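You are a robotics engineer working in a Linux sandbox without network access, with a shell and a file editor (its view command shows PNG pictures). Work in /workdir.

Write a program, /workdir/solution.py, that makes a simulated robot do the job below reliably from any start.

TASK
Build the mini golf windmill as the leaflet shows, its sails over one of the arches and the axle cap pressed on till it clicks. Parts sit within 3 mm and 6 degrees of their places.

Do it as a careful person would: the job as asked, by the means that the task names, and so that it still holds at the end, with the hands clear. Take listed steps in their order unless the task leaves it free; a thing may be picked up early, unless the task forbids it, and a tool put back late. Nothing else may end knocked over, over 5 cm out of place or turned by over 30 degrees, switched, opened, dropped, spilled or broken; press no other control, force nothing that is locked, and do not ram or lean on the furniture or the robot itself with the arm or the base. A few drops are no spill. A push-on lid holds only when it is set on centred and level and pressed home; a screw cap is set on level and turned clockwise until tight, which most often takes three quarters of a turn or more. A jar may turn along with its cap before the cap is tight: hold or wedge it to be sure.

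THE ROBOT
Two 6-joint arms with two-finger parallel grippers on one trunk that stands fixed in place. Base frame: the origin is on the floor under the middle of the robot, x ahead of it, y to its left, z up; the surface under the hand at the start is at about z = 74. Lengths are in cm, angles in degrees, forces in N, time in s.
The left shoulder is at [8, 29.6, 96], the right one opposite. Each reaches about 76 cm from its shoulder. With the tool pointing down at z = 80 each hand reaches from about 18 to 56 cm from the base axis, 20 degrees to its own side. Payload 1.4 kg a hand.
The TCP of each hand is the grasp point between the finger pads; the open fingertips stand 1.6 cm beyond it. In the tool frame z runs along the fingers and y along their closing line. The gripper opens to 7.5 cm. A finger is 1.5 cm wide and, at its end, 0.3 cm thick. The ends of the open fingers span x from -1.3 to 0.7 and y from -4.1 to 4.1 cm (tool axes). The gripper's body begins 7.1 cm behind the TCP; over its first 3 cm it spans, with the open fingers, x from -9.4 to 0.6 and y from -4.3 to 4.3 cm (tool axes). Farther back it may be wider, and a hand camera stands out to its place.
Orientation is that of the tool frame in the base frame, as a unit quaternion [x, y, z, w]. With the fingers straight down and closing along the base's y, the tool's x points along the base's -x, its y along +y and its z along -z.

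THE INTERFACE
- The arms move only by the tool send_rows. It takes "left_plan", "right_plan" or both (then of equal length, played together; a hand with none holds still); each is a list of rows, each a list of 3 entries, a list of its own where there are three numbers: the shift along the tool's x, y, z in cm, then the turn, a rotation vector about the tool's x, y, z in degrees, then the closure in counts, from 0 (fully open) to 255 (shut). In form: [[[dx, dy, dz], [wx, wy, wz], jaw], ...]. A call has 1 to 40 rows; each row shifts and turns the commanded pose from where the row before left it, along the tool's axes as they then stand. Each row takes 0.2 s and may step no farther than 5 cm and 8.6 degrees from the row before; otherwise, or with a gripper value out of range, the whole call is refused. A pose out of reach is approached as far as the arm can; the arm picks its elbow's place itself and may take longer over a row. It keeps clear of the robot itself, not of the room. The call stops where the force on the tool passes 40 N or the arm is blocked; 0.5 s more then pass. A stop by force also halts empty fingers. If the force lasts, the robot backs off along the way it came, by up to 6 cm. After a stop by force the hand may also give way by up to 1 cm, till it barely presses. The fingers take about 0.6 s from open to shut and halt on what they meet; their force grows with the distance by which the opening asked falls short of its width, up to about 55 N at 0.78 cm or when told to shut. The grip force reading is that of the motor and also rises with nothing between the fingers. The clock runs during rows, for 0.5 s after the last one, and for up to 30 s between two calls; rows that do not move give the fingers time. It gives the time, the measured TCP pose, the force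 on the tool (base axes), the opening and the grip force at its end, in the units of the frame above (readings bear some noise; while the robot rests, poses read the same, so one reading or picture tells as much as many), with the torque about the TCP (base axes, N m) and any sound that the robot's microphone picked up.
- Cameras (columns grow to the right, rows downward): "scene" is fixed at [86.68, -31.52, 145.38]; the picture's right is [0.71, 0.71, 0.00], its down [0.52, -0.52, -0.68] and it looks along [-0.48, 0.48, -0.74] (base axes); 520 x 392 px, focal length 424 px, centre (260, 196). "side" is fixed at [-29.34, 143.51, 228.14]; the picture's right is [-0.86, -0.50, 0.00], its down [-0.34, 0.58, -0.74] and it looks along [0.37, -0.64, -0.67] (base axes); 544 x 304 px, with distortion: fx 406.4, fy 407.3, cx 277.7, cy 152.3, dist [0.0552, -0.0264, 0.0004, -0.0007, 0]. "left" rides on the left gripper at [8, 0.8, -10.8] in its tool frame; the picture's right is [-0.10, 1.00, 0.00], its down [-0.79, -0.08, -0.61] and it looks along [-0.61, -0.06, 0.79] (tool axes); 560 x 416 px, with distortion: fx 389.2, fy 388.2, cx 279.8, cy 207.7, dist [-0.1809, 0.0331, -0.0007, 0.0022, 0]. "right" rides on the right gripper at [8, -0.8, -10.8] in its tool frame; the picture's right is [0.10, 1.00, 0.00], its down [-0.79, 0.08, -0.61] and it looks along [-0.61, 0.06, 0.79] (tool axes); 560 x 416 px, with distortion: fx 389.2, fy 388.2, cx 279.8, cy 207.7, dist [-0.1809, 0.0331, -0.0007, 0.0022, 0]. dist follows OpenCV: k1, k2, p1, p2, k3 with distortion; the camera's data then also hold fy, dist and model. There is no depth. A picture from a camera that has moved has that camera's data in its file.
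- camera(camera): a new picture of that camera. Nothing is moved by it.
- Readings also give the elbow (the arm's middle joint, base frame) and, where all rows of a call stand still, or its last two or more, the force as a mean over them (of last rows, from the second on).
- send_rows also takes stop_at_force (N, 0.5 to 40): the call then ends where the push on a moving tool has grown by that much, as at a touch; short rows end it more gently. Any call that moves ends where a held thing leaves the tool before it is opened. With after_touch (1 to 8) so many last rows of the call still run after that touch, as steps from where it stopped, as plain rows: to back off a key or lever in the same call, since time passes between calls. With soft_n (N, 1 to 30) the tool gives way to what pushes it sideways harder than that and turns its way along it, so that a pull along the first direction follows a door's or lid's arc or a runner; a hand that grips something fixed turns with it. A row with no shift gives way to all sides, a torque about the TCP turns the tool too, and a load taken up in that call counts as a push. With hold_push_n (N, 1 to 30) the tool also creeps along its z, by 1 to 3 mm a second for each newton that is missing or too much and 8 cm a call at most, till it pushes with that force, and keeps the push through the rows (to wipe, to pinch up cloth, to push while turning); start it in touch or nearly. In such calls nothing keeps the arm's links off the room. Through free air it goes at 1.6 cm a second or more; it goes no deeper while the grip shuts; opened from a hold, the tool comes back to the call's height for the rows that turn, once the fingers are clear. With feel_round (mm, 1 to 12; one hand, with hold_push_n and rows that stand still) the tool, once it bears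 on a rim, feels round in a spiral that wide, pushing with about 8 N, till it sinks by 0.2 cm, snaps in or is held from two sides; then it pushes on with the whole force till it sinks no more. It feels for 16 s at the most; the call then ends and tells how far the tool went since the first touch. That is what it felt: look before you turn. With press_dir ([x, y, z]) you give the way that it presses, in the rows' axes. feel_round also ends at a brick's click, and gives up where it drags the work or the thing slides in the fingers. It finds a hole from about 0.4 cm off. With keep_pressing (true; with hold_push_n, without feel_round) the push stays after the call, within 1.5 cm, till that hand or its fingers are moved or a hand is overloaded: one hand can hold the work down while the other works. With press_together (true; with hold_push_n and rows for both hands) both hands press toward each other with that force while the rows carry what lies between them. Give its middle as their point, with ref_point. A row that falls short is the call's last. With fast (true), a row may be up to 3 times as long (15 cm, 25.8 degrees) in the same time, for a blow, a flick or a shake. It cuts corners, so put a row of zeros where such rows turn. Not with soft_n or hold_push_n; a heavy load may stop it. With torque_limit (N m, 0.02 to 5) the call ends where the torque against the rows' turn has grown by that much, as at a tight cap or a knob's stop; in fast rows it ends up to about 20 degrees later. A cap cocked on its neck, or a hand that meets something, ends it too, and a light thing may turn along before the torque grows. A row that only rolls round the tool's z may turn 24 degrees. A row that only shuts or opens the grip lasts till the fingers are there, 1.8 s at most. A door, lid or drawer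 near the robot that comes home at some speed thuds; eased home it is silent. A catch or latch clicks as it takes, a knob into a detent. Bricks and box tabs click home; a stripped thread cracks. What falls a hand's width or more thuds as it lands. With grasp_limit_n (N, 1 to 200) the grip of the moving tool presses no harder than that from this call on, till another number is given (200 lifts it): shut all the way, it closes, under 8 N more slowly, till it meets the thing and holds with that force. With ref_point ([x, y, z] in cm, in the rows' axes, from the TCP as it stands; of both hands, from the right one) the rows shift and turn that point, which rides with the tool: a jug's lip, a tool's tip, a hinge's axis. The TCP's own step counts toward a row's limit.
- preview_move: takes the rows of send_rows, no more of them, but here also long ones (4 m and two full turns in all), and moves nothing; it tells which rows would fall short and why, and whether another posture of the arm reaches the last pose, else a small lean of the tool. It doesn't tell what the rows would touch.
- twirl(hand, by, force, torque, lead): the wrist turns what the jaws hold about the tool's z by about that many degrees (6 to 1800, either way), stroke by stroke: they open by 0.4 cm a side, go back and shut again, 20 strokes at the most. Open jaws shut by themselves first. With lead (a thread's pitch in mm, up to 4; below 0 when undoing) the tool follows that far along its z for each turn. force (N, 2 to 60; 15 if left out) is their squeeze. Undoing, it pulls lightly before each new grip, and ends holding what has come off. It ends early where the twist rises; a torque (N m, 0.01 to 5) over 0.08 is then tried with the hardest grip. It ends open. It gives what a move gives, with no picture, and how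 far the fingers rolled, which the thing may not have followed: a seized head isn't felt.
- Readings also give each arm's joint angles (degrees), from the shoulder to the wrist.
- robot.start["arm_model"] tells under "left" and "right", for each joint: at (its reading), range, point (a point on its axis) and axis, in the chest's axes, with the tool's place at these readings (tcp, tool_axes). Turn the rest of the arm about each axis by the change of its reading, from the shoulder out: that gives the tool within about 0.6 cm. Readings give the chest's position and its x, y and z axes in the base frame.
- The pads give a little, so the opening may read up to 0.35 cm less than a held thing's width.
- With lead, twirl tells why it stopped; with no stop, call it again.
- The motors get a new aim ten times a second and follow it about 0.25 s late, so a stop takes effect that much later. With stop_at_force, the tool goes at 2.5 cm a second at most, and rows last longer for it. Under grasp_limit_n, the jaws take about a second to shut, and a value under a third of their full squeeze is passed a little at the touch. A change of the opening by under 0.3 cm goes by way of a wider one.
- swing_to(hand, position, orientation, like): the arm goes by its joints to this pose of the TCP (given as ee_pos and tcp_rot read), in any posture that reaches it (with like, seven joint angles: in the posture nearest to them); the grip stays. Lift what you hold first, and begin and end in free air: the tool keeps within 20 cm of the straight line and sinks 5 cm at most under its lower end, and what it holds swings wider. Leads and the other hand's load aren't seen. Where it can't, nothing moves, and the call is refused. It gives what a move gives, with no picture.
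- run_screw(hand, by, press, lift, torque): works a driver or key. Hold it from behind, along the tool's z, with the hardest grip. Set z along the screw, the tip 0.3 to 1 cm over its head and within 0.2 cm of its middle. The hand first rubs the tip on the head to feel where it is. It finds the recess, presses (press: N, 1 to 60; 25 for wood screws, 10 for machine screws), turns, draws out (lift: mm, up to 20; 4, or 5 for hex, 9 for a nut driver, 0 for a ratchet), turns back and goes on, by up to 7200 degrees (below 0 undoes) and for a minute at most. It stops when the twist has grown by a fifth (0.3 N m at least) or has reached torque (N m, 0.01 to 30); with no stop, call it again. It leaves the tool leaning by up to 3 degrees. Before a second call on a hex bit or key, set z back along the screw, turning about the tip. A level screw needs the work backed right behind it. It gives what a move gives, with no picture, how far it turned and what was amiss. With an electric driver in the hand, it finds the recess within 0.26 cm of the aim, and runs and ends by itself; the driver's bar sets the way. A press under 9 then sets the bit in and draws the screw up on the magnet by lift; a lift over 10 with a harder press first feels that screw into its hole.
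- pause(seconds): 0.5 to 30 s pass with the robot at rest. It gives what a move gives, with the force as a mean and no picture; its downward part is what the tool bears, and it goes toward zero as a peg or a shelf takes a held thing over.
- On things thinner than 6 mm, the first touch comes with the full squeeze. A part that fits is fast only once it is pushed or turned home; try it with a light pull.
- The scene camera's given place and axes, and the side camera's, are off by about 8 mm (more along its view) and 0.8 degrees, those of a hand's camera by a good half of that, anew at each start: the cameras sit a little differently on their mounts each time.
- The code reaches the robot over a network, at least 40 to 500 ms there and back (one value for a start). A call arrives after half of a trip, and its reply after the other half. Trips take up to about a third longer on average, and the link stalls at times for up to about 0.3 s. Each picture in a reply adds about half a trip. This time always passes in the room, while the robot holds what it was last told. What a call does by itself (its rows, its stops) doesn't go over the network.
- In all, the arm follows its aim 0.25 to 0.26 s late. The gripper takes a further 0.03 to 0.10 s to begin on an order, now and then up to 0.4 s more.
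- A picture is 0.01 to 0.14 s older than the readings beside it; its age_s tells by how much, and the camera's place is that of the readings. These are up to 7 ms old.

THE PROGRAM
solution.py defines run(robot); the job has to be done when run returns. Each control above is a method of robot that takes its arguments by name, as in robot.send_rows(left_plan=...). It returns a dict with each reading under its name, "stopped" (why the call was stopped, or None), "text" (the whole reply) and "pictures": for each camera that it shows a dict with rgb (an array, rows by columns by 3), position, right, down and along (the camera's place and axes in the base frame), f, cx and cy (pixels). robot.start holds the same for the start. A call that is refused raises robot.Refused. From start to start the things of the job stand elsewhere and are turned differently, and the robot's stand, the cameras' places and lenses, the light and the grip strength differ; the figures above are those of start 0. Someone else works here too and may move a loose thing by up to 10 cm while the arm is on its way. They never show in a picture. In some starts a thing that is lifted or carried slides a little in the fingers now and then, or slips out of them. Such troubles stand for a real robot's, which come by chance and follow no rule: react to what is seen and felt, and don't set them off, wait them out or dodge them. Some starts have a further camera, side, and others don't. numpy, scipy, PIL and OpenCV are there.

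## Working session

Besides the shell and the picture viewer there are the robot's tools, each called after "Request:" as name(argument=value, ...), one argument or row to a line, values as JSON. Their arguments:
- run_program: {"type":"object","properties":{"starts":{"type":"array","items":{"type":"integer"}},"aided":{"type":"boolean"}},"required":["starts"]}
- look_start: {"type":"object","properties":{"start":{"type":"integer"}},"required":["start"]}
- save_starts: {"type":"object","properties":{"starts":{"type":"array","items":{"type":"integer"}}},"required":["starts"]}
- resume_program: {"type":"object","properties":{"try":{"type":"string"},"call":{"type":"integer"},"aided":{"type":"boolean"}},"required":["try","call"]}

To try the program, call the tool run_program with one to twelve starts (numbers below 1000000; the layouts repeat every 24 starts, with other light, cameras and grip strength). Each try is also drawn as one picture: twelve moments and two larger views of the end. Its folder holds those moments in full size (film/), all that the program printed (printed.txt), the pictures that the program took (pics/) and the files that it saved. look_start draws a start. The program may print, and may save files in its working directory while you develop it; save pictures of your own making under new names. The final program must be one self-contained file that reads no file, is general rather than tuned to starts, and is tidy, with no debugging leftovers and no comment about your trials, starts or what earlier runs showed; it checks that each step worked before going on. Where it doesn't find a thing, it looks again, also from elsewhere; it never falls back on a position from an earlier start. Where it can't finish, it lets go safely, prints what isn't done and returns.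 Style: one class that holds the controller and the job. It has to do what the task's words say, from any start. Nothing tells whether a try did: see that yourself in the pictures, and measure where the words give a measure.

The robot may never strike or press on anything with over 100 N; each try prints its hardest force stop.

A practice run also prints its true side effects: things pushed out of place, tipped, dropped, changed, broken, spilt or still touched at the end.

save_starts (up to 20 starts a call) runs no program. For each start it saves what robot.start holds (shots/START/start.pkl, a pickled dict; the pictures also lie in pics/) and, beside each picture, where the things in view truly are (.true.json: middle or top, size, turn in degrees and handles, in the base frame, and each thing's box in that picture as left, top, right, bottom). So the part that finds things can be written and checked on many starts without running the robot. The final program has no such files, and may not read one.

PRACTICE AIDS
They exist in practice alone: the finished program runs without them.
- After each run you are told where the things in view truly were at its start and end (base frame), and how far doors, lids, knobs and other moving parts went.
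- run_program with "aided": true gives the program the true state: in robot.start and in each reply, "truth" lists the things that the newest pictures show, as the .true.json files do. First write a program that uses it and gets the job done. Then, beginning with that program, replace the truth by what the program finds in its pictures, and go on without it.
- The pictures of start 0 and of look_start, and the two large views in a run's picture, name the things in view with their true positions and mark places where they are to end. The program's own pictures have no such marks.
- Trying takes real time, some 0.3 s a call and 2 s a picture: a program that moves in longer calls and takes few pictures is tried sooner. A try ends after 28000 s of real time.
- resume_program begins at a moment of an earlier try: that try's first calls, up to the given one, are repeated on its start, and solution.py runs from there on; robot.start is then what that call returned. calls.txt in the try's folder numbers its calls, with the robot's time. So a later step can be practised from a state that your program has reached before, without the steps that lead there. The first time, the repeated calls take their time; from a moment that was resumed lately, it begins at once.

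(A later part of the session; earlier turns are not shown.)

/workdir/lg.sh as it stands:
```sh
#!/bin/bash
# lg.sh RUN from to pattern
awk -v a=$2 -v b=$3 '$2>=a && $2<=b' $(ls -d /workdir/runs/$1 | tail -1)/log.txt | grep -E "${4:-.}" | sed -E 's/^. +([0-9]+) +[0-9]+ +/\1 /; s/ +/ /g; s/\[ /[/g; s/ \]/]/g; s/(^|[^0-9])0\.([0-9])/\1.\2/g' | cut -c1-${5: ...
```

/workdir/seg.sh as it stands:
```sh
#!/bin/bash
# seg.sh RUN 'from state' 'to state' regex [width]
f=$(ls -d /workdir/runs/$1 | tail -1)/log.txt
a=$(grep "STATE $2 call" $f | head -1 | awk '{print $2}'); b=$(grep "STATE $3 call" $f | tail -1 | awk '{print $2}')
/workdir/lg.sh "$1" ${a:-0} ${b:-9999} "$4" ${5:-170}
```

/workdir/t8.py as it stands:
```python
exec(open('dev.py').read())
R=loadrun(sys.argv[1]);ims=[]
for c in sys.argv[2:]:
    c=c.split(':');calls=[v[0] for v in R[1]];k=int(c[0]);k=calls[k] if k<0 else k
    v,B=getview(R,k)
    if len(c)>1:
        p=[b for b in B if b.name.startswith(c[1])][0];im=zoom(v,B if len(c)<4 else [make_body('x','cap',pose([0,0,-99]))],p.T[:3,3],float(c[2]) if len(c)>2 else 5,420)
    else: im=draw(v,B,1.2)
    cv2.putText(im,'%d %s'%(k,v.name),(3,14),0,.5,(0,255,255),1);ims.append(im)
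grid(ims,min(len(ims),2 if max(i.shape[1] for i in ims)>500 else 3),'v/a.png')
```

Request:
run_program(
  starts=[72,74,75,87],
)

```text
start 72: the program ran to its end; ended at 573 s after 463 calls; force stops 0; side effects: none; picture: runs/028_start72/film.png
truly, at the start (base frame, cm): plain mill wall middle [57.0, 32.0, 80.0], turned 0.0 degrees; arched mill wall middle [38.5, 29.0, 78.7], turned -90.0 degrees; plain mill wall middle [57.0, 26.0, 80.0], turned 0.0 degrees; arched mill wall middle [44.5, 29.0, 78.7], turned -90.0 degrees; mill deck middle [58.0, -10.5, 76.0], turned -90.0 degrees; tower tube middle [32.1, 30.2, 78.8], turned -145.0 degrees; mill head middle [39.2, 10.5, 78.9], turned -90.0 degrees; cork spacer middle [29.3, 22.8, 74.8], turned 83.0 degrees; sail cross middle [41.7, -12.0, 75.5], turned -84.0 degrees; yellow axle cap middle [36.2, 0.1, 75.2], turned -117.0 degrees; windmill work board middle [49.0, 9.0, 75.5], turned -90.0 degrees; windmill base middle [55.5, 9.0, 75.5], turned -90.0 degrees; green long-sleeved shirt middle [48.1, 50.1, 76.6], its own corners (two of the hem, then the upper outer ends) [[43.5, 49.5, 74.3], [43.0, 53.9, 74.1], [50.6, 56.2, 75.6], [56.0, 46.5, 74.4]], the middle of its top edge [51.4, 59.9, 74.2], 17% lying open; red t-shirt middle [45.2, -33.0, 76.2], its own corners (two of the hem, then the upper outer ends) [[40.1, -35.3, 74.3], [45.6, -32.4, 74.2], [48.4, -39.2, 74.1], [40.8, -21.5, 74.1]], the middle of its top edge [49.7, -29.5, 74.2], 22% lying open
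truly, at the end (base frame, cm): plain mill wall middle [52.2, 9.5, 77.1], turned -34.0 degrees; arched mill wall middle [38.5, 29.0, 78.7], turned -90.0 degrees; plain mill wall middle [51.8, 1.6, 76.7], turned -36.0 degrees; arched mill wall middle [55.2, 8.9, 77.7], turned -88.0 degrees; mill deck middle [58.0, -10.5, 76.0], turned -90.0 degrees; tower tube middle [32.1, 30.2, 78.8], turned -145.0 degrees; mill head middle [39.2, 10.5, 78.9], turned -90.0 degrees; cork spacer middle [29.3, 22.8, 74.8], turned 83.0 degrees; sail cross middle [41.7, -12.0, 75.5], turned -84.0 degrees; yellow axle cap middle [36.2, 0.1, 75.2], turned -117.0 degrees; red t-shirt middle [45.2, -33.0, 76.2], its own corners (two of the hem, then the upper outer ends) [[40.1, -35.3, 74.3], [45.6, -32.4, 74.2], [48.4, -39.2, 74.1], [40.8, -21.5, 74.1]], the middle of its top edge [49.7, -29.5, 74.2], 22% lying open; green long-sleeved shirt middle [48.1, 50.1, 76.6], its own corners (two of the hem, then the upper outer ends) [[43.5, 49.5, 74.3], [43.0, 53.9, 74.1], [50.6, 56.2, 75.6], [56.0, 46.5, 74.4]], the middle of its top edge [51.4, 59.9, 74.2], 17% lying open; windmill work board middle [49.0, 9.0, 75.5], turned -90.0 degrees; windmill base middle [55.5, 9.0, 75.5], turned -90.0 degrees
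RETRY first arched wall 7.5 [7.68 0.47 3.55]
Setback: the first arched wall or its seat isn't seen where it should be
MEET first arched wall 3.7940555133650125 [-20.2   11.48 100.86  39.11  40.72 -78.67] [ 52.9  -12.38 130.15  -5.91  10.34 -37.25] [-0.  -4.9  6.7]
Setback: the first arched wall or its seat isn't seen where it should be
MEET first arched wall 3.825432248488867 [-21.04  21.3   98.3   45.16  38.66 -89.8 ] [ 39.18  -5.69 129.19  -2.31 -16.85 -30.31] [-0.  -4.9  6.7]
FOUND first arched wall [ 9.95 -0.02  3.65] True [ 1.22  0.23 88.86]
Setback: the first arched wall doesn't sit as it should
FOUND first arched wall [9.96 0.08 3.71] True [ 1.29  0.29 88.35]
Setback: no hand can take the first arched wall to its place
FOUND first arched wall [9.96 0.08 3.66] True [ 1.25  0.3  88.72]
Setback: no hand can take the first arched wall to its place
FOUND first arched wall [ 9.95 -0.01  3.64] True [ 1.23  0.26 88.95]
Setback: no hand can take the first arched wall to its place
FOUND first arched wall [9.9  0.06 3.82] True [ 1.41  0.26 88.48]
Setback: no hand can take the first arched wall to its place
Not done: first arched wall, second arched wall, deck, tube, head, spacer, sails, cap.
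t 573.4 cpu 57

start 74: the program ran to its end; ended at 962 s after 862 calls; force stops 0; side effects: none; picture: runs/028_start74/film.png
truly, at the start (base frame, cm): plain mill wall middle [47.0, 12.0, 80.0], turned 0.0 degrees; arched mill wall middle [28.5, 9.0, 78.7], turned -90.0 degrees; plain mill wall middle [47.0, 6.0, 80.0], turned 0.0 degrees; arched mill wall middle [34.5, 9.0, 78.7], turned -90.0 degrees; mill deck middle [48.0, -30.5, 76.0], turned -90.0 degrees; tower tube middle [21.2, 9.6, 78.8], turned -126.0 degrees; mill head middle [29.2, -9.5, 78.9], turned -90.0 degrees; cork spacer middle [20.6, -2.8, 74.8], turned -177.0 degrees; sail cross middle [32.5, -30.0, 75.5], turned -90.0 degrees; yellow axle cap middle [20.8, -7.2, 74.6], turned -171.0 degrees; green long-sleeved shirt middle [38.1, 30.1, 76.6], its own corners (two of the hem, then the upper outer ends) [[33.5, 29.5, 74.3], [33.0, 33.9, 74.1], [40.6, 36.2, 75.6], [46.0, 26.5, 74.4]], the middle of its top edge [41.4, 39.9, 74.2], 17% lying open; windmill work board middle [39.0, -11.0, 75.5], turned -90.0 degrees; windmill base middle [45.5, -11.0, 75.5], turned -90.0 degrees; windmill leaflet middle [65.6, -6.8, 87.3], turned -89.0 degrees; red t-shirt middle [35.2, -53.0, 76.2], its own corners (two of the hem, then the upper outer ends) [[30.1, -55.4, 74.3], [35.6, -52.4, 74.2], [38.4, -59.2, 74.1], [30.8, -41.5, 74.1]], the middle of its top edge [39.7, -49.5, 74.2], 22% lying open
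truly, at the end (base frame, cm): plain mill wall middle [45.6, -7.2, 80.2], turned 0.0 degrees; arched mill wall middle [42.3, -11.0, 80.1], turned -90.0 degrees; plain mill wall middle [45.6, -14.8, 80.2], turned 0.0 degrees; arched mill wall middle [48.7, -11.0, 80.1], turned -90.0 degrees; mill deck middle [45.7, -11.1, 85.3], turned -90.0 degrees; tower tube middle [45.7, -11.1, 89.0], turned 175.0 degrees; mill head middle [43.4, -11.1, 95.3], turned -89.0 degrees; cork spacer middle [42.4, -11.2, 95.4], turned 91.0 degrees; sail cross middle [40.7, -11.2, 95.4], turned -89.0 degrees; yellow axle cap middle [39.0, -11.3, 95.5], turned 91.0 degrees; green long-sleeved shirt middle [38.1, 30.1, 76.6], its own corners (two of the hem, then the upper outer ends) [[33.5, 29.5, 74.3], [33.0, 33.9, 74.1], [40.6, 36.2, 75.6], [46.0, 26.5, 74.4]], the middle of its top edge [41.4, 39.9, 74.2], 17% lying open; red t-shirt middle [35.2, -53.0, 76.2], its own corners (two of the hem, then the upper outer ends) [[30.1, -55.4, 74.3], [35.6, -52.4, 74.2], [38.4, -59.2, 74.1], [30.8, -41.5, 74.1]], the middle of its top edge [39.7, -49.5, 74.2], 22% lying open; windmill base middle [45.5, -11.0, 75.5], turned -90.0 degrees; folded t-shirt middle [61.1, -50.0, 77.1], turned -89.0 degrees; folded t-shirt middle [61.0, -50.9, 75.0], turned -91.0 degrees; windmill work board middle [39.0, -11.0, 75.5], turned -90.0 degrees
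RETRY deck 1.2 [1.24 0.06 0.26]
RETRY sails 3.0 [3.04 0.16 2.39]
SOUND heard: snap
The windmill is built.
t 961.5 cpu 55

start 75: the program ran to its end; ended at 877 s after 842 calls; force stops 0; side effects: none; picture: runs/028_start75/film.png
truly, at the start (base frame, cm): plain mill wall middle [52.0, 27.0, 80.0], turned 0.0 degrees; arched mill wall middle [33.5, 24.0, 78.7], turned -90.0 degrees; plain mill wall middle [52.0, 21.0, 80.0], turned 0.0 degrees; arched mill wall middle [39.5, 24.0, 78.7], turned -90.0 degrees; mill deck middle [53.0, -15.5, 76.0], turned -90.0 degrees; tower tube middle [32.9, 37.5, 78.5], turned 59.0 degrees; mill head middle [34.2, 5.5, 78.9], turned -90.0 degrees; cork spacer middle [25.6, -2.3, 74.8], turned 162.0 degrees; sail cross middle [33.2, -16.8, 75.5], turned -2.0 degrees; yellow axle cap middle [35.1, 12.5, 75.2], turned 2.0 degrees; green long-sleeved shirt middle [43.1, 45.1, 76.6], its own corners (two of the hem, then the upper outer ends) [[38.5, 44.5, 74.3], [38.0, 48.9, 74.1], [45.6, 51.2, 75.6], [51.0, 41.5, 74.4]], the middle of its top edge [46.4, 54.9, 74.2], 17% lying open; windmill base middle [50.5, 4.0, 75.5], turned -90.0 degrees; red t-shirt middle [40.2, -38.0, 76.2], its own corners (two of the hem, then the upper outer ends) [[35.1, -40.4, 74.3], [40.6, -37.4, 74.2], [43.4, -44.2, 74.1], [35.8, -26.5, 74.1]], the middle of its top edge [44.7, -34.5, 74.2], 22% lying open; windmill work board middle [44.0, 4.0, 75.5], turned -90.0 degrees; windmill leaflet middle [71.6, -0.8, 87.3], turned -93.0 degrees
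truly, at the end (base frame, cm): plain mill wall middle [50.6, 7.8, 80.2], turned 0.0 degrees; arched mill wall middle [47.3, 4.0, 80.1], turned -90.0 degrees; plain mill wall middle [50.6, 0.2, 80.2], turned 0.0 degrees; arched mill wall middle [53.7, 4.0, 80.1], turned -90.0 degrees; mill deck middle [50.6, 4.0, 85.3], turned -90.0 degrees; tower tube middle [50.7, 4.0, 89.0], turned -60.0 degrees; mill head middle [48.4, 3.9, 95.3], turned -89.0 degrees; cork spacer middle [47.3, 3.9, 95.4], turned 91.0 degrees; sail cross middle [45.6, 3.9, 95.4], turned -89.0 degrees; yellow axle cap middle [43.9, 3.8, 95.5], turned 91.0 degrees; red t-shirt middle [40.2, -38.0, 76.2], its own corners (two of the hem, then the upper outer ends) [[35.1, -40.4, 74.3], [40.6, -37.4, 74.2], [43.4, -44.2, 74.1], [35.8, -26.5, 74.1]], the middle of its top edge [44.7, -34.5, 74.2], 22% lying open; green long-sleeved shirt middle [43.1, 45.1, 76.6], its own corners (two of the hem, then the upper outer ends) [[38.5, 44.5, 74.3], [38.0, 48.9, 74.1], [45.6, 51.2, 75.6], [51.0, 41.5, 74.4]], the middle of its top edge [46.4, 54.9, 74.2], 17% lying open; windmill work board middle [44.0, 4.0, 75.5], turned -90.0 degrees; folded t-shirt middle [66.1, -35.0, 77.1], turned -89.0 degrees; folded t-shirt middle [66.0, -35.9, 75.0], turned -91.0 degrees; windmill base middle [50.5, 4.0, 75.5], turned -90.0 degrees
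RETRY cap 1.0 [0.82 0.1  2.17]
SOUND heard: snap
The windmill is built.
t 877.4 cpu 58

start 87: the program ran to its end; ended at 848 s after 814 calls; force stops 0; side effects: none; picture: runs/028_start87/film.png
truly, at the start (base frame, cm): plain mill wall middle [52.0, 12.0, 80.0], turned 0.0 degrees; arched mill wall middle [33.5, 9.0, 78.7], turned -90.0 degrees; plain mill wall middle [52.0, 6.0, 80.0], turned 0.0 degrees; arched mill wall middle [39.5, 9.0, 78.7], turned -90.0 degrees; mill deck middle [53.0, -30.5, 76.0], turned -90.0 degrees; tower tube middle [29.4, -2.9, 79.1], turned 179.0 degrees; mill head middle [34.2, -9.5, 78.9], turned -90.0 degrees; cork spacer middle [36.3, -17.6, 75.4], turned 50.0 degrees; sail cross middle [37.5, -30.0, 75.5], turned -90.0 degrees; yellow axle cap middle [40.8, -3.2, 75.2], turned 94.0 degrees; windmill base middle [50.5, -11.0, 75.5], turned -90.0 degrees; windmill work board middle [44.0, -11.0, 75.5], turned -90.0 degrees; green long-sleeved shirt middle [43.1, 30.1, 76.6], its own corners (two of the hem, then the upper outer ends) [[38.5, 29.5, 74.3], [38.0, 33.9, 74.1], [45.6, 36.2, 75.6], [51.0, 26.5, 74.4]], the middle of its top edge [46.4, 39.9, 74.2], 17% lying open; red t-shirt middle [40.2, -53.0, 76.2], its own corners (two of the hem, then the upper outer ends) [[35.1, -55.4, 74.3], [40.6, -52.4, 74.2], [43.4, -59.2, 74.1], [35.8, -41.5, 74.1]], the middle of its top edge [44.7, -49.5, 74.2], 22% lying open; windmill leaflet middle [72.6, -8.4, 87.3], turned -83.0 degrees
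truly, at the end (base frame, cm): plain mill wall middle [50.6, -7.2, 80.2], turned -1.0 degrees; arched mill wall middle [47.3, -10.9, 80.1], turned -90.0 degrees; plain mill wall middle [50.6, -14.8, 80.2], turned -1.0 degrees; arched mill wall middle [53.7, -11.0, 80.1], turned -90.0 degrees; mill deck middle [50.6, -11.0, 85.3], turned -90.0 degrees; tower tube middle [50.7, -11.0, 89.0], turned 91.0 degrees; mill head middle [48.5, -11.0, 95.3], turned -88.0 degrees; cork spacer middle [47.5, -11.1, 95.4], turned 92.0 degrees; sail cross middle [45.8, -11.1, 95.4], turned -88.0 degrees; yellow axle cap middle [44.0, -11.2, 95.5], turned 92.0 degrees; green long-sleeved shirt middle [43.1, 30.1, 76.6], its own corners (two of the hem, then the upper outer ends) [[38.5, 29.5, 74.3], [38.0, 33.9, 74.1], [45.6, 36.2, 75.6], [51.0, 26.5, 74.4]], the middle of its top edge [46.4, 39.9, 74.2], 17% lying open; red t-shirt middle [40.2, -53.0, 76.2], its own corners (two of the hem, then the upper outer ends) [[35.1, -55.4, 74.3], [40.6, -52.4, 74.2], [43.4, -59.2, 74.1], [35.8, -41.5, 74.1]], the middle of its top edge [44.7, -49.5, 74.2], 22% lying open; windmill base middle [50.5, -11.0, 75.5], turned -90.0 degrees; windmill work board middle [44.0, -11.0, 75.5], turned -90.0 degrees; folded t-shirt middle [66.1, -50.0, 77.1], turned -89.0 degrees; folded t-shirt middle [66.0, -50.9, 75.0], turned -91.0 degrees
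FOUND sails [ 2.56  0.01 21.38] True [0.01 0.12 0.19]
SOUND heard: snap
The windmill is built.
t 848.1 cpu 59
```

```bash
cd /workdir && ./seg.sh 028_start72 'second plain wall done' 'xx' 'STATE|measure|RETRY|TROUBLE|sits|RESULT|gripped|plan|observer|travel|MEET|^. +[0-9]+ +[0-9]+ end|PREV' 160 | head -64
```

```text
167 sits second plain wall .92/189 [-.03 .13 .31] 
167 RESULT second plain wall [-.03 .13 .31] 
167 STATE second plain wall done call 167 t 201.4
168 plan first arched wall left 3.53 = .11 + 3.43 best .06 2.91 [0. 0. 6.4] [-0. -.5 -.87]
168 plan first arched wall right inf = inf + inf best inf 3.07 [0. 0. 6.4] [0. -.93 .36]
169 travel right 1.8 1 18 [-10. -5. 100. 62. 0. 0.] [-14.28 -43.98 28.51]
172 travel left 1.8 2 23 [16.61 43.2 86.23 60.85 28.19 -70.93] [-4.5 20.29 11.3]
186 gripped .59 28.2 [-.05 .02 -.02 -.09 -.49 -.08]
187 end first arched wall [inf inf inf inf 3.4]
188 travel left 1.8 2 14 [-8.87 62.54 34.75 68.99 28.44 -99.72] [9.26 .32 18.95]
190 travel right 1.8 1 27 [17.24 49.62 91.69 -12.46 -48.41 -98.75] [10.31 -12.02 11.16]
191 observer right [.14 -.97 .2] side [-.27 .96 0.]
191 STATE first arched wall call 191 t 244.6
194 measure first arched wall .79/84 .78/281 [.24 -.13 10.08 -.4 -2.36 -.39] slid [.11 -.27 -.2 1.58 .18 .83] on [6.5 -.02 2.44] 
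202 measure first arched wall .74/142 .68/294 [-.08 .28 8.42 -1.44 -.56 -.82] slid [-.12 -.01 -.43 -.01 1.45 .41] on [6.5 .01 2.42] 
212 measure first arched wall .63/126 .70/307 [.13 .6 7.66 -2.68 -1.1 -.66] slid [-.48 -.03 -.16 .12 2.05 .11] on [6.5 -.02 2.44] 
220 measure first arched wall .64/124 .71/300 [.2 -.06 7.81 -3.49 -1.54 -1.68] slid [.15 -.01 -.11 -.11 .91 .39] on [6.51 -.05 2.46] 
225 measure first arched wall .64/127 .72/303 [.09 .45 7.68 -2.91 -1.43 -1.45] slid [-.41 .02 -.24 .01 -.64 -.18] on [6.53 -.05 2.45] 
225 RETRY first arched wall 7.5 [7.68 .47 3.55]
234 measure first arched wall .71/131 .72/293 [-.43 .34 8.81 .83 .39 -.8] slid [-.3 .26 -.07 -.5 -2.04 -.51] on [6.5 -.09 2.48] 
235 travel right 1.8 1 7 [18.81 60.58 56.33 31.53 -49.43 -85.28] [10.52 -9.93 11.32]
236 observer right [.19 -.96 .19] side [-.19 .98 -.03]
236 STATE first arched wall again call 236 t 281.6
239 measure first arched wall .50/200 .71/299 [-.3 1.04 8.87 2.98 -.19 -.42] slid [-.6 -.08 -.34 .36 -2.19 -.11] on [6.54 -.04 2.45] 
242 measure first arched wall .49/203 .71/291 [-.3 .29 8.89 .65 -.52 -1.46] slid [0. -0. 0. 0. 0. 0.] on [6.61 -.04 2.47] 
242 TROUBLE the first arched wall or its seat isn't seen where it should be
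242 STATE trouble 242 call 242 t 284.8
243 end first arched wall [inf inf inf inf inf]
243 MEET first arched wall 3.7940555133650125 [-20.2 11.48 100.86 39.11 40.72 -78.67] [52.9 -12.38 130.15 -5.91 10.34 -37.25] [-0. -4.9 6.7]
244 travel right 1.8 1 24 [-10. -5. 100. 62. 0. 0.] [-14.51 -44.19 28.66]
246 travel left 1.8 1 12 [-20.2 11.48 100.86 39.11 40.72 -78.67] [-12.17 -6.33 29.76]
249 travel right 1.8 1 20 [54.12 -23.98 134.16 1.89 10.44 -36.06] [-18.13 -12.62 31.69]
253 measure first arched wall .80/139 .40/56 [-18.49 -8.51 21.44 -16.04 -34.83 -31.53] slid [.76 .06 .86 -.59 .4 -.61] on [6.61 -.04 2.47] 
256 measure first arched wall .76/93 .20/33 [-20.04 -11.05 21.62 -13.03 -34.81 -30.47] slid [3.3 .01 2.41 -1.1 -2.69 -1.18] on [6.61 -.04 2.47] 
256 TROUBLE the first arched wall or its seat isn't seen where it should be
256 STATE trouble 256 call 256 t 309.5
257 end first arched wall [inf inf inf inf inf]
257 MEET first arched wall 3.825432248488867 [-21.04 21.3 98.3 45.16 38.66 -89.8] [39.18 -5.69 129.19 -2.31 -16.85 -30.31] [-0. -4.9 6.7]
258 travel right 1.8 1 20 [-10. -5. 100. 62. 0. 0.] [-14.56 -44.15 28.69]
260 travel left 1.8 1 6 [-21.04 21.3 98.3 45.16 38.66 -89.8] [-11.56 -6.9 23.66]
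262 travel right 1.8 1 18 [36.98 -17.58 132.09 6.84 -17.61 -32.05] [-15.92 -14.25 27.28]
266 measure first arched wall .84/153 .76/16 [-19.91 -8.37 15.78 -15.09 -16.21 -23.63] slid [1.29 .09 .15 -1.2 1.15 -.46] on [6.58 -.09 2.45] 
271 measure first arched wall .86/145 .72/16 [-19.98 -8.76 15.62 -16.46 -15.75 -23.67] slid [.19 -.02 .39 -.01 1.4 -.13] on [6.58 -.1 2.45] 
279 measure first arched wall .86/156 .72/16 [-20. -8.86 15.56 -15.15 -15.98 -23.41] slid [.04 .01 .1 -0. -1.29 -.07] on [6.58 -.1 2.45] 
283 gripped .56 28.0 [-.08 -.01 0. -.26 -.93 .01]
285 end first arched wall [inf inf inf 2.29 2.78]
286 travel left 1.8 1 17 [10. -5. 100. 62. 0. 0.] [-15.13 25.78 28.98]
288 travel right 1.8 1 13 [20.17 64.82 38.5 33.33 -59.65 -47.62] [9.56 -5.71 18.7]
291 travel left 1.8 1 14 [-19.51 31.83 86.98 29.69 3.3 -42.05] [1.51 .22 17.]
292 observer left [-.82 .02 .57] side [-.85 .1 .51]
292 STATE first arched wall again call 292 t 361.4
295 measure first arched wall .91/271 .69/131 [.3 -.02 9.13 2.12 .68 -.98] slid [.27 .02 .42 .2 -2.25 .24] on [6.43 -.05 2.54] 
301 measure first arched wall .91/276 .69/132 [-.5 -.34 7.97 .81 1.47 .38] slid [.19 -.02 -.22 -.03 -.09 -.15] on [6.41 -.06 2.57] 
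308 measure first arched wall .92/270 .69/132 [.01 -.02 7.82 1.1 .99 .48] slid [-.11 .02 .05 -.03 -.11 .14] on [6.38 -.04 2.56] 
313 measure first arched wall .92/252 .70/127 [.06 -.05 6.18 .23 .27 .3] slid [.15 -0. .12 .01 -.03 -.12] on [6.38 -.04 2.55] 
323 measure first arched wall .93/210 .71/125 [.1 -0. 4.6 .14 -.67 .09] slid [-.1 .01 -.09 -.03 .25 -.13] on [6.39 -.06 2.58] 
335 measure first arched wall .95/195 .71/126 [.07 -.04 3.91 -.23 -.1 .02] slid [.03 -.03 -.06 .03 -.03 .01] on [6.39 -.07 2.6] 
340 measure first arched wall .94/175 .65/133 [-.14 -.1 3. -.32 .59 .13] slid [-.02 -0. -.06 -.06 -.14 .15] on [6.38 -.06 2.61] 
345 measure first arched wall .94/167 .65/132 [0. .01 2.63 .03 .27 .27] slid [-0. .02 .07 -.01 -.01 -.09] on [6.4 -.04 2.57] 
348 measure first arched wall .95/172 .65/136 [-.1 .06 2.55 .18 .97 .64] slid [-.02 .01 .07 .08 -.05 -.13] on [6.45 -.01 2.49] 
353 sits first arched wall .15/253 [1.37 .45 6.46] 
354 travel right 1.8 1 21 [-10. -5. 100. 62. 0. 0.] [-14.53 -44.12 28.72]
356 travel left 1.8 1 12 [-16.35 37.26 73.52 46.95 12.11 -94.11] [3.32 -1.48 20.15]
360 travel left 1.8 1 10 [-6.19 34.5 81.32 45.95 28.94 -41.57] [-.82 5.19 18.97]
```

View /workdir/runs/028_start72/film.png

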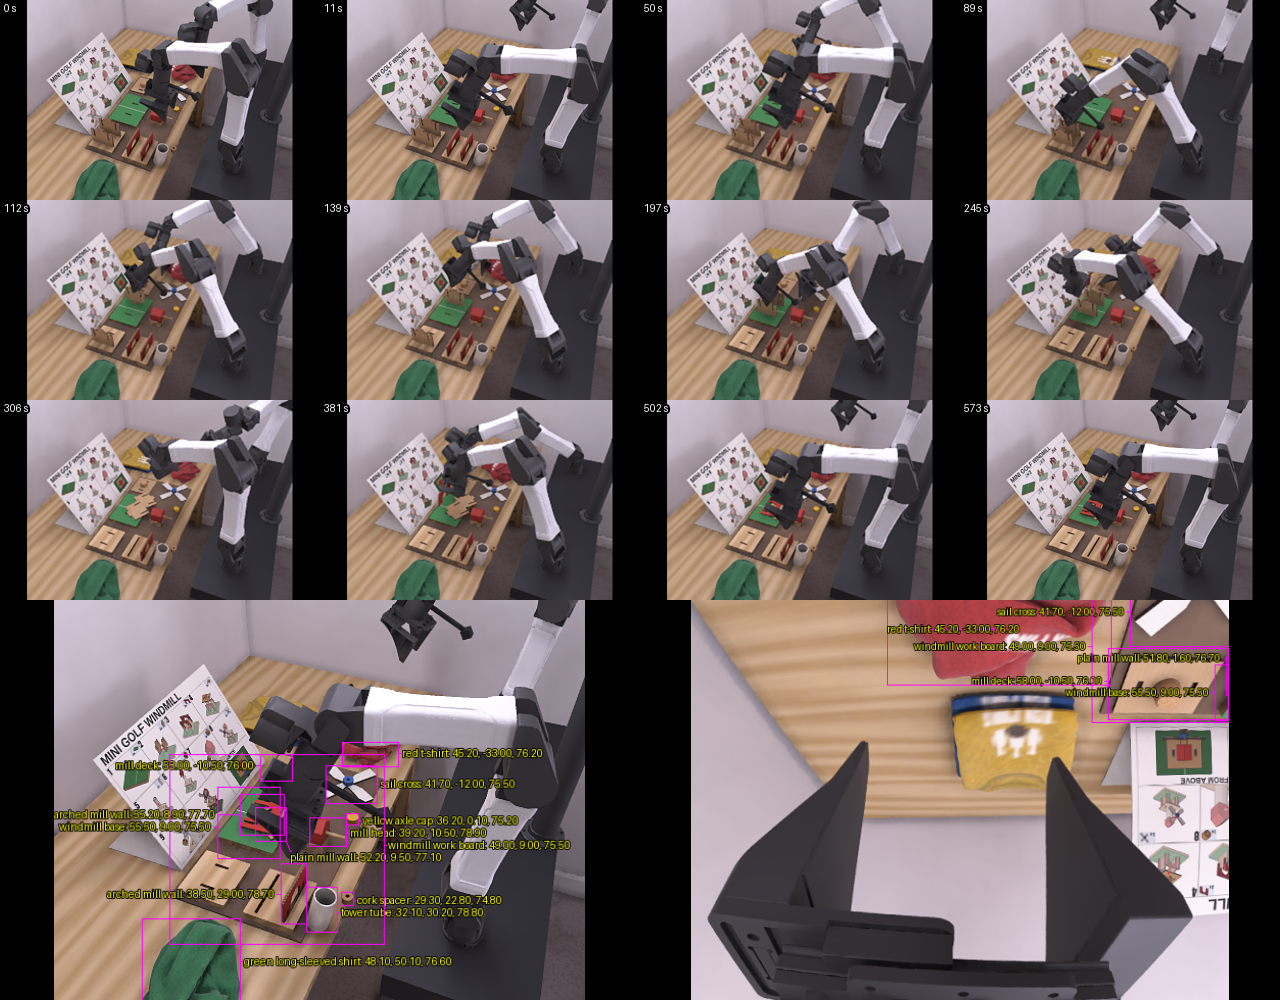

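```bash
cd /workdir && python3 t8.py 028_start72 '193:first arched wall:12' '194:first arched wall:12' '211:first arched wall:12' '212:first arched wall:12' '238:first arched wall:12' '239:first arched wall:12'; ./lg.sh 028_start72 170 242 'look|fiplai|fiarch' 150 | head -32; cat src/f_see.py | sed -n 60,231p
```

```text
175 look left .96 of 651 [-.18 -.07 -.14 .1 -.5 -.32] #175
175 boboar 1.00/305 babase .87/66 fiarch .89/77 search .95/113 tutube 1.00/48 spspac 1.00/39
182 look left .95 of 546 [-.03 -.03 0. -.01 0. -.03] #182
182 boboar 1.00/225 babase .89/44 fiarch .86/83 search .94/123 tutube .93/40 spspac 1.00/28
194 look left .68 of 464 [-.03 -.07 -.11 .04 -.51 -.16] #193
194 look right .93 of 543 [-.07 .06 -.11 -.02 .25 -.01] #194
194 boboar .85/152 babase .78/281 fiplai .86/203 seplai .73/104 fiarch .79/84 search .85/42 dedeck .97/80 tutube 1.00/6 hehead .57/43 sasail 1.00/9
202 look left .57 of 487 [-0. -.02 -.02 .11 -.22 -.05] #201
202 look right .88 of 578 [-.04 0. .01 -.03 .01 -.12] #202
202 boboar .69/148 babase .68/294 fiplai .82/219 seplai .61/99 fiarch .74/142 search .80/41 dedeck .99/59 tutube 1.00/6 hehead .58/43 sasail 1.00/9
212 look left .56 of 457 [-.05 .03 .01 .18 -.56 .09] #211
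212 look right .87 of 587 [.02 .01 -.04 -.01 .08 -.01] #212
212 boboar .69/142 babase .70/307 fiplai .83/219 seplai .64/96 fiarch .63/126 search .82/40 dedeck 1.00/57 tutube 1.00/6 hehead .59/38 sasail 1.00/9
220 look left .55 of 442 [0. 0. -.01 .06 -.18 .03] #219
220 look right .88 of 584 [.01 .02 -.02 0. .01 .04] #220
220 boboar .68/141 babase .71/300 fiplai .84/208 seplai .57/90 fiarch .64/124 search .89/38 dedeck .98/68 tutube 1.00/6 hehead .59/38 sasail 1.00/9
225 look left .57 of 457 [-.03 -.05 -.01 .09 -.22 -.05] #224
225 look right .88 of 584 [.02 .01 -.01 -0. .02 .04] #225
225 boboar .66/139 babase .72/303 fiplai .84/219 seplai .64/88 fiarch .64/127 search .89/40 dedeck .98/66 tutube 1.00/7 hehead .60/38 sasail 1.00/9
234 look left .52 of 468 [.08 .1 -.32 .16 .8 .17] #233
234 look right .89 of 580 [-.04 .03 -0. .01 -.07 .07] #234
234 boboar .59/146 babase .72/293 fiplai .84/202 seplai .55/87 fiarch .71/131 search .90/40 dedeck .96/73 tutube 1.00/7 hehead .52/56 sasail 1.00/9
239 look left .53 of 473 [.08 .11 -.31 .16 .51 .29] #238
239 look right .79 of 613 [-.12 -.11 -.06 .01 .01 -.03] #239
239 boboar .66/179 babase .71/299 fiplai .83/212 seplai .57/94 fiarch .50/200 search 1.00/10 dedeck .94/24 hehead .60/66
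242 look left .50 of 472 [.08 .11 -.22 .12 .3 .27] #241
242 look right .79 of 610 [-.02 -.02 -.02 .06 -.06 .04] #242
242 boboar .63/180 babase .71/291 fiplai .82/211 seplai .52/95 fiarch .49/203 search 1.00/10 dedeck .94/24 hehead .61/64
    i = np.flatnonzero((facing > 0).any(1) & ~(crease & (shape.only_outline | (facing.min(1) < 0.15))))
    sideways = np.cross(shape.tangents[i], to_eye[i])
    side = np.einsum("nkj,nj->nk", shape.inwards[i], sideways)
    colours = [np.where((facing[i] > 0.1) & (side * sign > 0), shape.colours[i], 0).max(1)
               for sign in (-1, 1)]
    return (apply(T, shape.points[i]), shape.tangents[i] @ T[:3, :3].T, sideways @ T[:3, :3].T,
            np.stack(colours, 1), shape.lengths[i], shape.edge[i])


def find_edges(view, bodies, others, reach):
    """The bodies' edge points that the view should show, and the picture's edges near each."""
    rows = [outline_of(body.shape, body.T, view.T[:3, 3]) for body in bodies]
    columns = [np.concatenate(column) for column in zip(*rows)]
    columns.append(np.repeat(np.arange(len(rows)), [len(row[0]) for row in rows]))
    seen = sees(view, columns[0], bodies + [b for b in others if b not in bodies])
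    points, tangents, _, colours, lengths, edge, body = (column[seen] for column in columns)
    pixels = project(view, points)
    slope = np.stack([project(view, points + 1e-3 * e) - pixels for e in EYE], 2) / 1e-3
    along = np.einsum("nij,nj->ni", slope, tangents)
    normal = unit(along) @ [[0, 1], [-1, 0]]
    bins = int(np.ceil(reach / SCAN_STEP)) + 4
    steps = np.arange(-bins, bins + 1) * SCAN_STEP
    line = pixels[:, None] + steps[:, None] * normal[:, None]
    level, tones = (sum(sample(image, line + k * unit(along)[:, None]) for k in (-1.2, 0, 1.2)) / 3
                    for image in (view.level, view.tones))
    change = ndimage.gaussian_filter1d(level, 1.3, axis=1, order=1) / SCAN_STEP
    grey = change.mean(2, keepdims=True)
    size = np.sqrt(grey[..., 0] ** 2 + 1.5 * ((change - grey) ** 2).sum(2))
    before, here, after = size[:, 3:-5], size[:, 4:-4], size[:, 5:-3]
    peak = (here > before) & (here >= after) & (here > 0.1) & shows(view, line[:, 4:-4])
    strength = peak * here ** 2 / (here ** 2 + 0.2 ** 2)
    for colour, beside in zip(colours.T, (tones[:, :-8], tones[:, 8:])):
        strength = strength * np.minimum(1, 0.05 + 1.6 * likeness(beside, colour[:, None]))
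    place = steps[4:-4] + SCAN_STEP / 2 * (before - after) / np.minimum(before - 2 * here + after, -1e-9)
    best = np.argsort(-strength, axis=1)[:, :5]
    strength = np.take_along_axis(strength, best, 1)
    return Record(points=points, pixels=pixels, body=body, edge=edge + 10000 * body,
                  gain=np.einsum("ni,nij->nj", normal, slope), strength=strength,
                  weight=np.minimum(norm(along, axis=1) * lengths / 6, 1.5),
                  offset=np.where(strength > 0, np.take_along_axis(place, best, 1), 999.0))


def edge_terms(edges, T):
    """Pixels that each edge point moves along its normal for a nudge of the pose T."""
    return np.c_[edges.gain, np.cross(edges.points - T[:3, 3], edges.gain)]


def joined(sets):
    return Record(**{key: np.concatenate([vars(s)[key] for s in sets]) for key in vars(sets[0])},
                  view=np.repeat(np.arange(len(sets)), [len(s.points) for s in sets]))


def match(offset, strength, moved, width):
    """For points moved so far along their normals: the edge that suits each best, and how well."""
    suits = strength / (1 + ((offset - moved[..., None]) / width) ** 2) ** 2
    best = suits.argmax(-1)[..., None]
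    return (np.take_along_axis(np.broadcast_to(offset, suits.shape), best, -1)[..., 0],
            np.take_along_axis(suits, best, -1)[..., 0])


def best_nudge(J, edges, mean, cov, tries=200):
    """Searches the whole prior for the nudge that lays most points on edges of the picture."""
    rng = np.random.default_rng(0)
    share = np.minimum(1, edges.weight * 300 / edges.weight.sum()) + 1e-9
    some = rng.random(len(J)) < share
    J, offset, strength = J[some], edges.offset[some], edges.strength[some]
    weight = (edges.weight / share)[some]
    d, P = np.tile(mean, (tries, 1)), np.tile(cov, (tries, 1, 1))
    chance = weight * strength.max(1) + 1e-9
    for _ in range(12):
        i = rng.choice(len(J), tries, p=chance / chance.sum())
        PJ = np.einsum("hij,hj->hi", P, J[i])
        variance = (PJ * J[i]).sum(1) + 1.0
        miss = offset[i] - (J[i] * d).sum(1)[:, None]
        odds = strength[i] ** 2 * np.exp(-0.5 * miss ** 2 / variance[:, None])
        odds = np.c_[odds, np.full(tries, 0.02)]
        k = (np.log(odds + 1e-30) + rng.gumbel(size=odds.shape)).argmax(1)
        gain = PJ / variance[:, None] * (k < offset.shape[1])[:, None]
        d += gain * miss[np.arange(tries), k % offset.shape[1]][:, None]
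        P -= gain[:, :, None] * PJ[:, None]
    d[0] = 0
    info = inv(cov)
    outer = (J[:, :, None] * J[:, None]).reshape(len(J), -1)
    for width, keep in ((4.0, tries // 4), (3.0, tries // 8), (2.0, tries // 8), (2.0, 1)):
        aim, suits = match(offset, strength, d @ J.T, width)
        score = suits @ weight - 0.5 * (((d - mean) @ info) * (d - mean)).sum(1)
        top = np.argsort(-score)[:keep]
        w = suits[top] * weight
        d = np.linalg.solve((w @ outer).reshape(-1, 6, 6) + info,
                            ((w * aim[top]) @ J + info @ mean)[..., None])[..., 0]
    return d[0]


def lock(thing, views, bodies, others):
    """Moves a view, or a body with its riders, within its covariance to where the edges roughly agree."""
    prior, sign = thing.T, -1 if thing in views else 1
    edges = joined([find_edges(view, bodies, others, 1) for view in views])
    if edges.weight.sum() < 4:
        return
    J = edge_terms(edges, thing.T)
    doubt = np.sqrt(((J @ thing.cov) * J).sum(1))
    doubts = [np.percentile(np.r_[0, doubt[edges.view == i]], 80) for i in range(len(views))]
    for factor, limit in ((2.5, 60), (0.7, 16)):
        if factor * max(doubts) > 3:
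            edges = joined([find_edges(view, bodies, others, np.clip(factor * doubt, 3, limit))
                            for view, doubt in zip(views, doubts)])
            if edges.weight.sum() >= 4:
                J = sign * edge_terms(edges, thing.T)
                move = nudge(thing.T, best_nudge(J, edges, gap(prior, thing.T), thing.cov)) @ inv(thing.T)
                for moved in bodies if sign > 0 else views:
                    moved.T = move @ moved.T


def fit(views, bodies, others=(), seek=()):
    """Moves the views and the bodies within their covariances until the bodies' edges lie on those
    in the pictures, and narrows the covariances. The things in `seek` may be many pixels off.
    Notes on each thing how much of its edges was to be `expected` and what `share` was found."""
    things = views + bodies
    priors = [thing.T for thing in things]
    for thing in seek:
        if thing in views:
            lock(thing, [thing], [b for b in bodies if b not in seek], bodies + list(others))
        else:
            lock(thing, views, [thing] + thing.riders, bodies + list(others))
    info = block_diag(*[inv(thing.cov) for thing in things])
    for widths in ((3.0, 2.0, 2.0), (1.5, 1.2, 1.2)):
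        edges = joined([find_edges(view, bodies, others, 4) for view in views])
        own = np.c_[edges.view[:, None] == range(len(views)), edges.body[:, None] == range(len(bodies))]
        J = np.hstack([edge_terms(edges, thing.T) * own[:, [i]] * (-1 if i < len(views) else 1)
                       for i, thing in enumerate(things)])
        group = np.unique(edges.edge * len(views) + edges.view, return_inverse=True)[1]
        pull = info @ np.concatenate([gap(prior, thing.T) for prior, thing in zip(priors, things)])
        d = np.zeros(len(pull))
        for width in widths:
            aim, suits = match(edges.offset, edges.strength, J @ d, width)
            # The points of one edge share their error, so a long edge counts less than its length.
            w = suits * edges.weight
            w = w / (0.4 ** 2 + 0.25 ** 2 * np.bincount(group, w)[group])
            cov = inv(info + (J.T * w) @ J)
            d = cov @ (pull + (w * aim) @ J)
        for thing, step in zip(things, d.reshape(-1, 6)):
            thing.T = nudge(thing.T, step)
    found = edges.weight * (match(edges.offset, edges.strength, J @ d, 1.5)[1] > 0.15)
    for i, thing in enumerate(things):
        thing.cov = cov[6 * i:6 * i + 6, 6 * i:6 * i + 6]
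        thing.expected = edges.weight @ own[:, i]
        thing.share = found @ own[:, i] / (thing.expected + 1e-6)


def resemblance(view, shape, R, spots, margin):
    """How much the picture looks like the shape, turned by R, at each of the spots: 0 to 1."""
    scores = np.zeros(len(spots))
    tiles = np.floor(spots[:, :2] / 16) @ [1, 100]
    for tile in np.unique(tiles):
        here = np.flatnonzero(tiles == tile)
        T = pose(spots[here].mean(0), R)
        points, _, sideways, colours, lengths, _ = outline_of(shape, T, view.T[:3, 3])
        local, eye = apply(inv(T), points), apply(inv(T), view.T[:3, 3])
        weight = lengths * norm(sideways, axis=1)
        for solid in shape.solids:
            weight = weight * ~hides(solid, local, eye)
        count = int(np.clip(weight.sum() / 4, 32, 120))
        i = np.searchsorted(weight.cumsum(), (np.arange(count) + 0.5) / count * weight.sum())
        pairs = (points[i] - T[:3, 3])[:, None] + unit(sideways[i])[:, None] * [[-margin], [margin]]
        pixels = project(view, spots[here, None, None] + pairs)
        tones = sample(view.tones, pixels)
        contrast = (tones[:, :, 0] - tones[:, :, 1]) ** 2 @ [3, 3, 1]
        alike = (likeness(tones, colours[i]) * shows(view, pixels)).prod(2)
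        scores[here] = (alike * contrast / (contrast + 0.05)).mean(1)
    return scores
```

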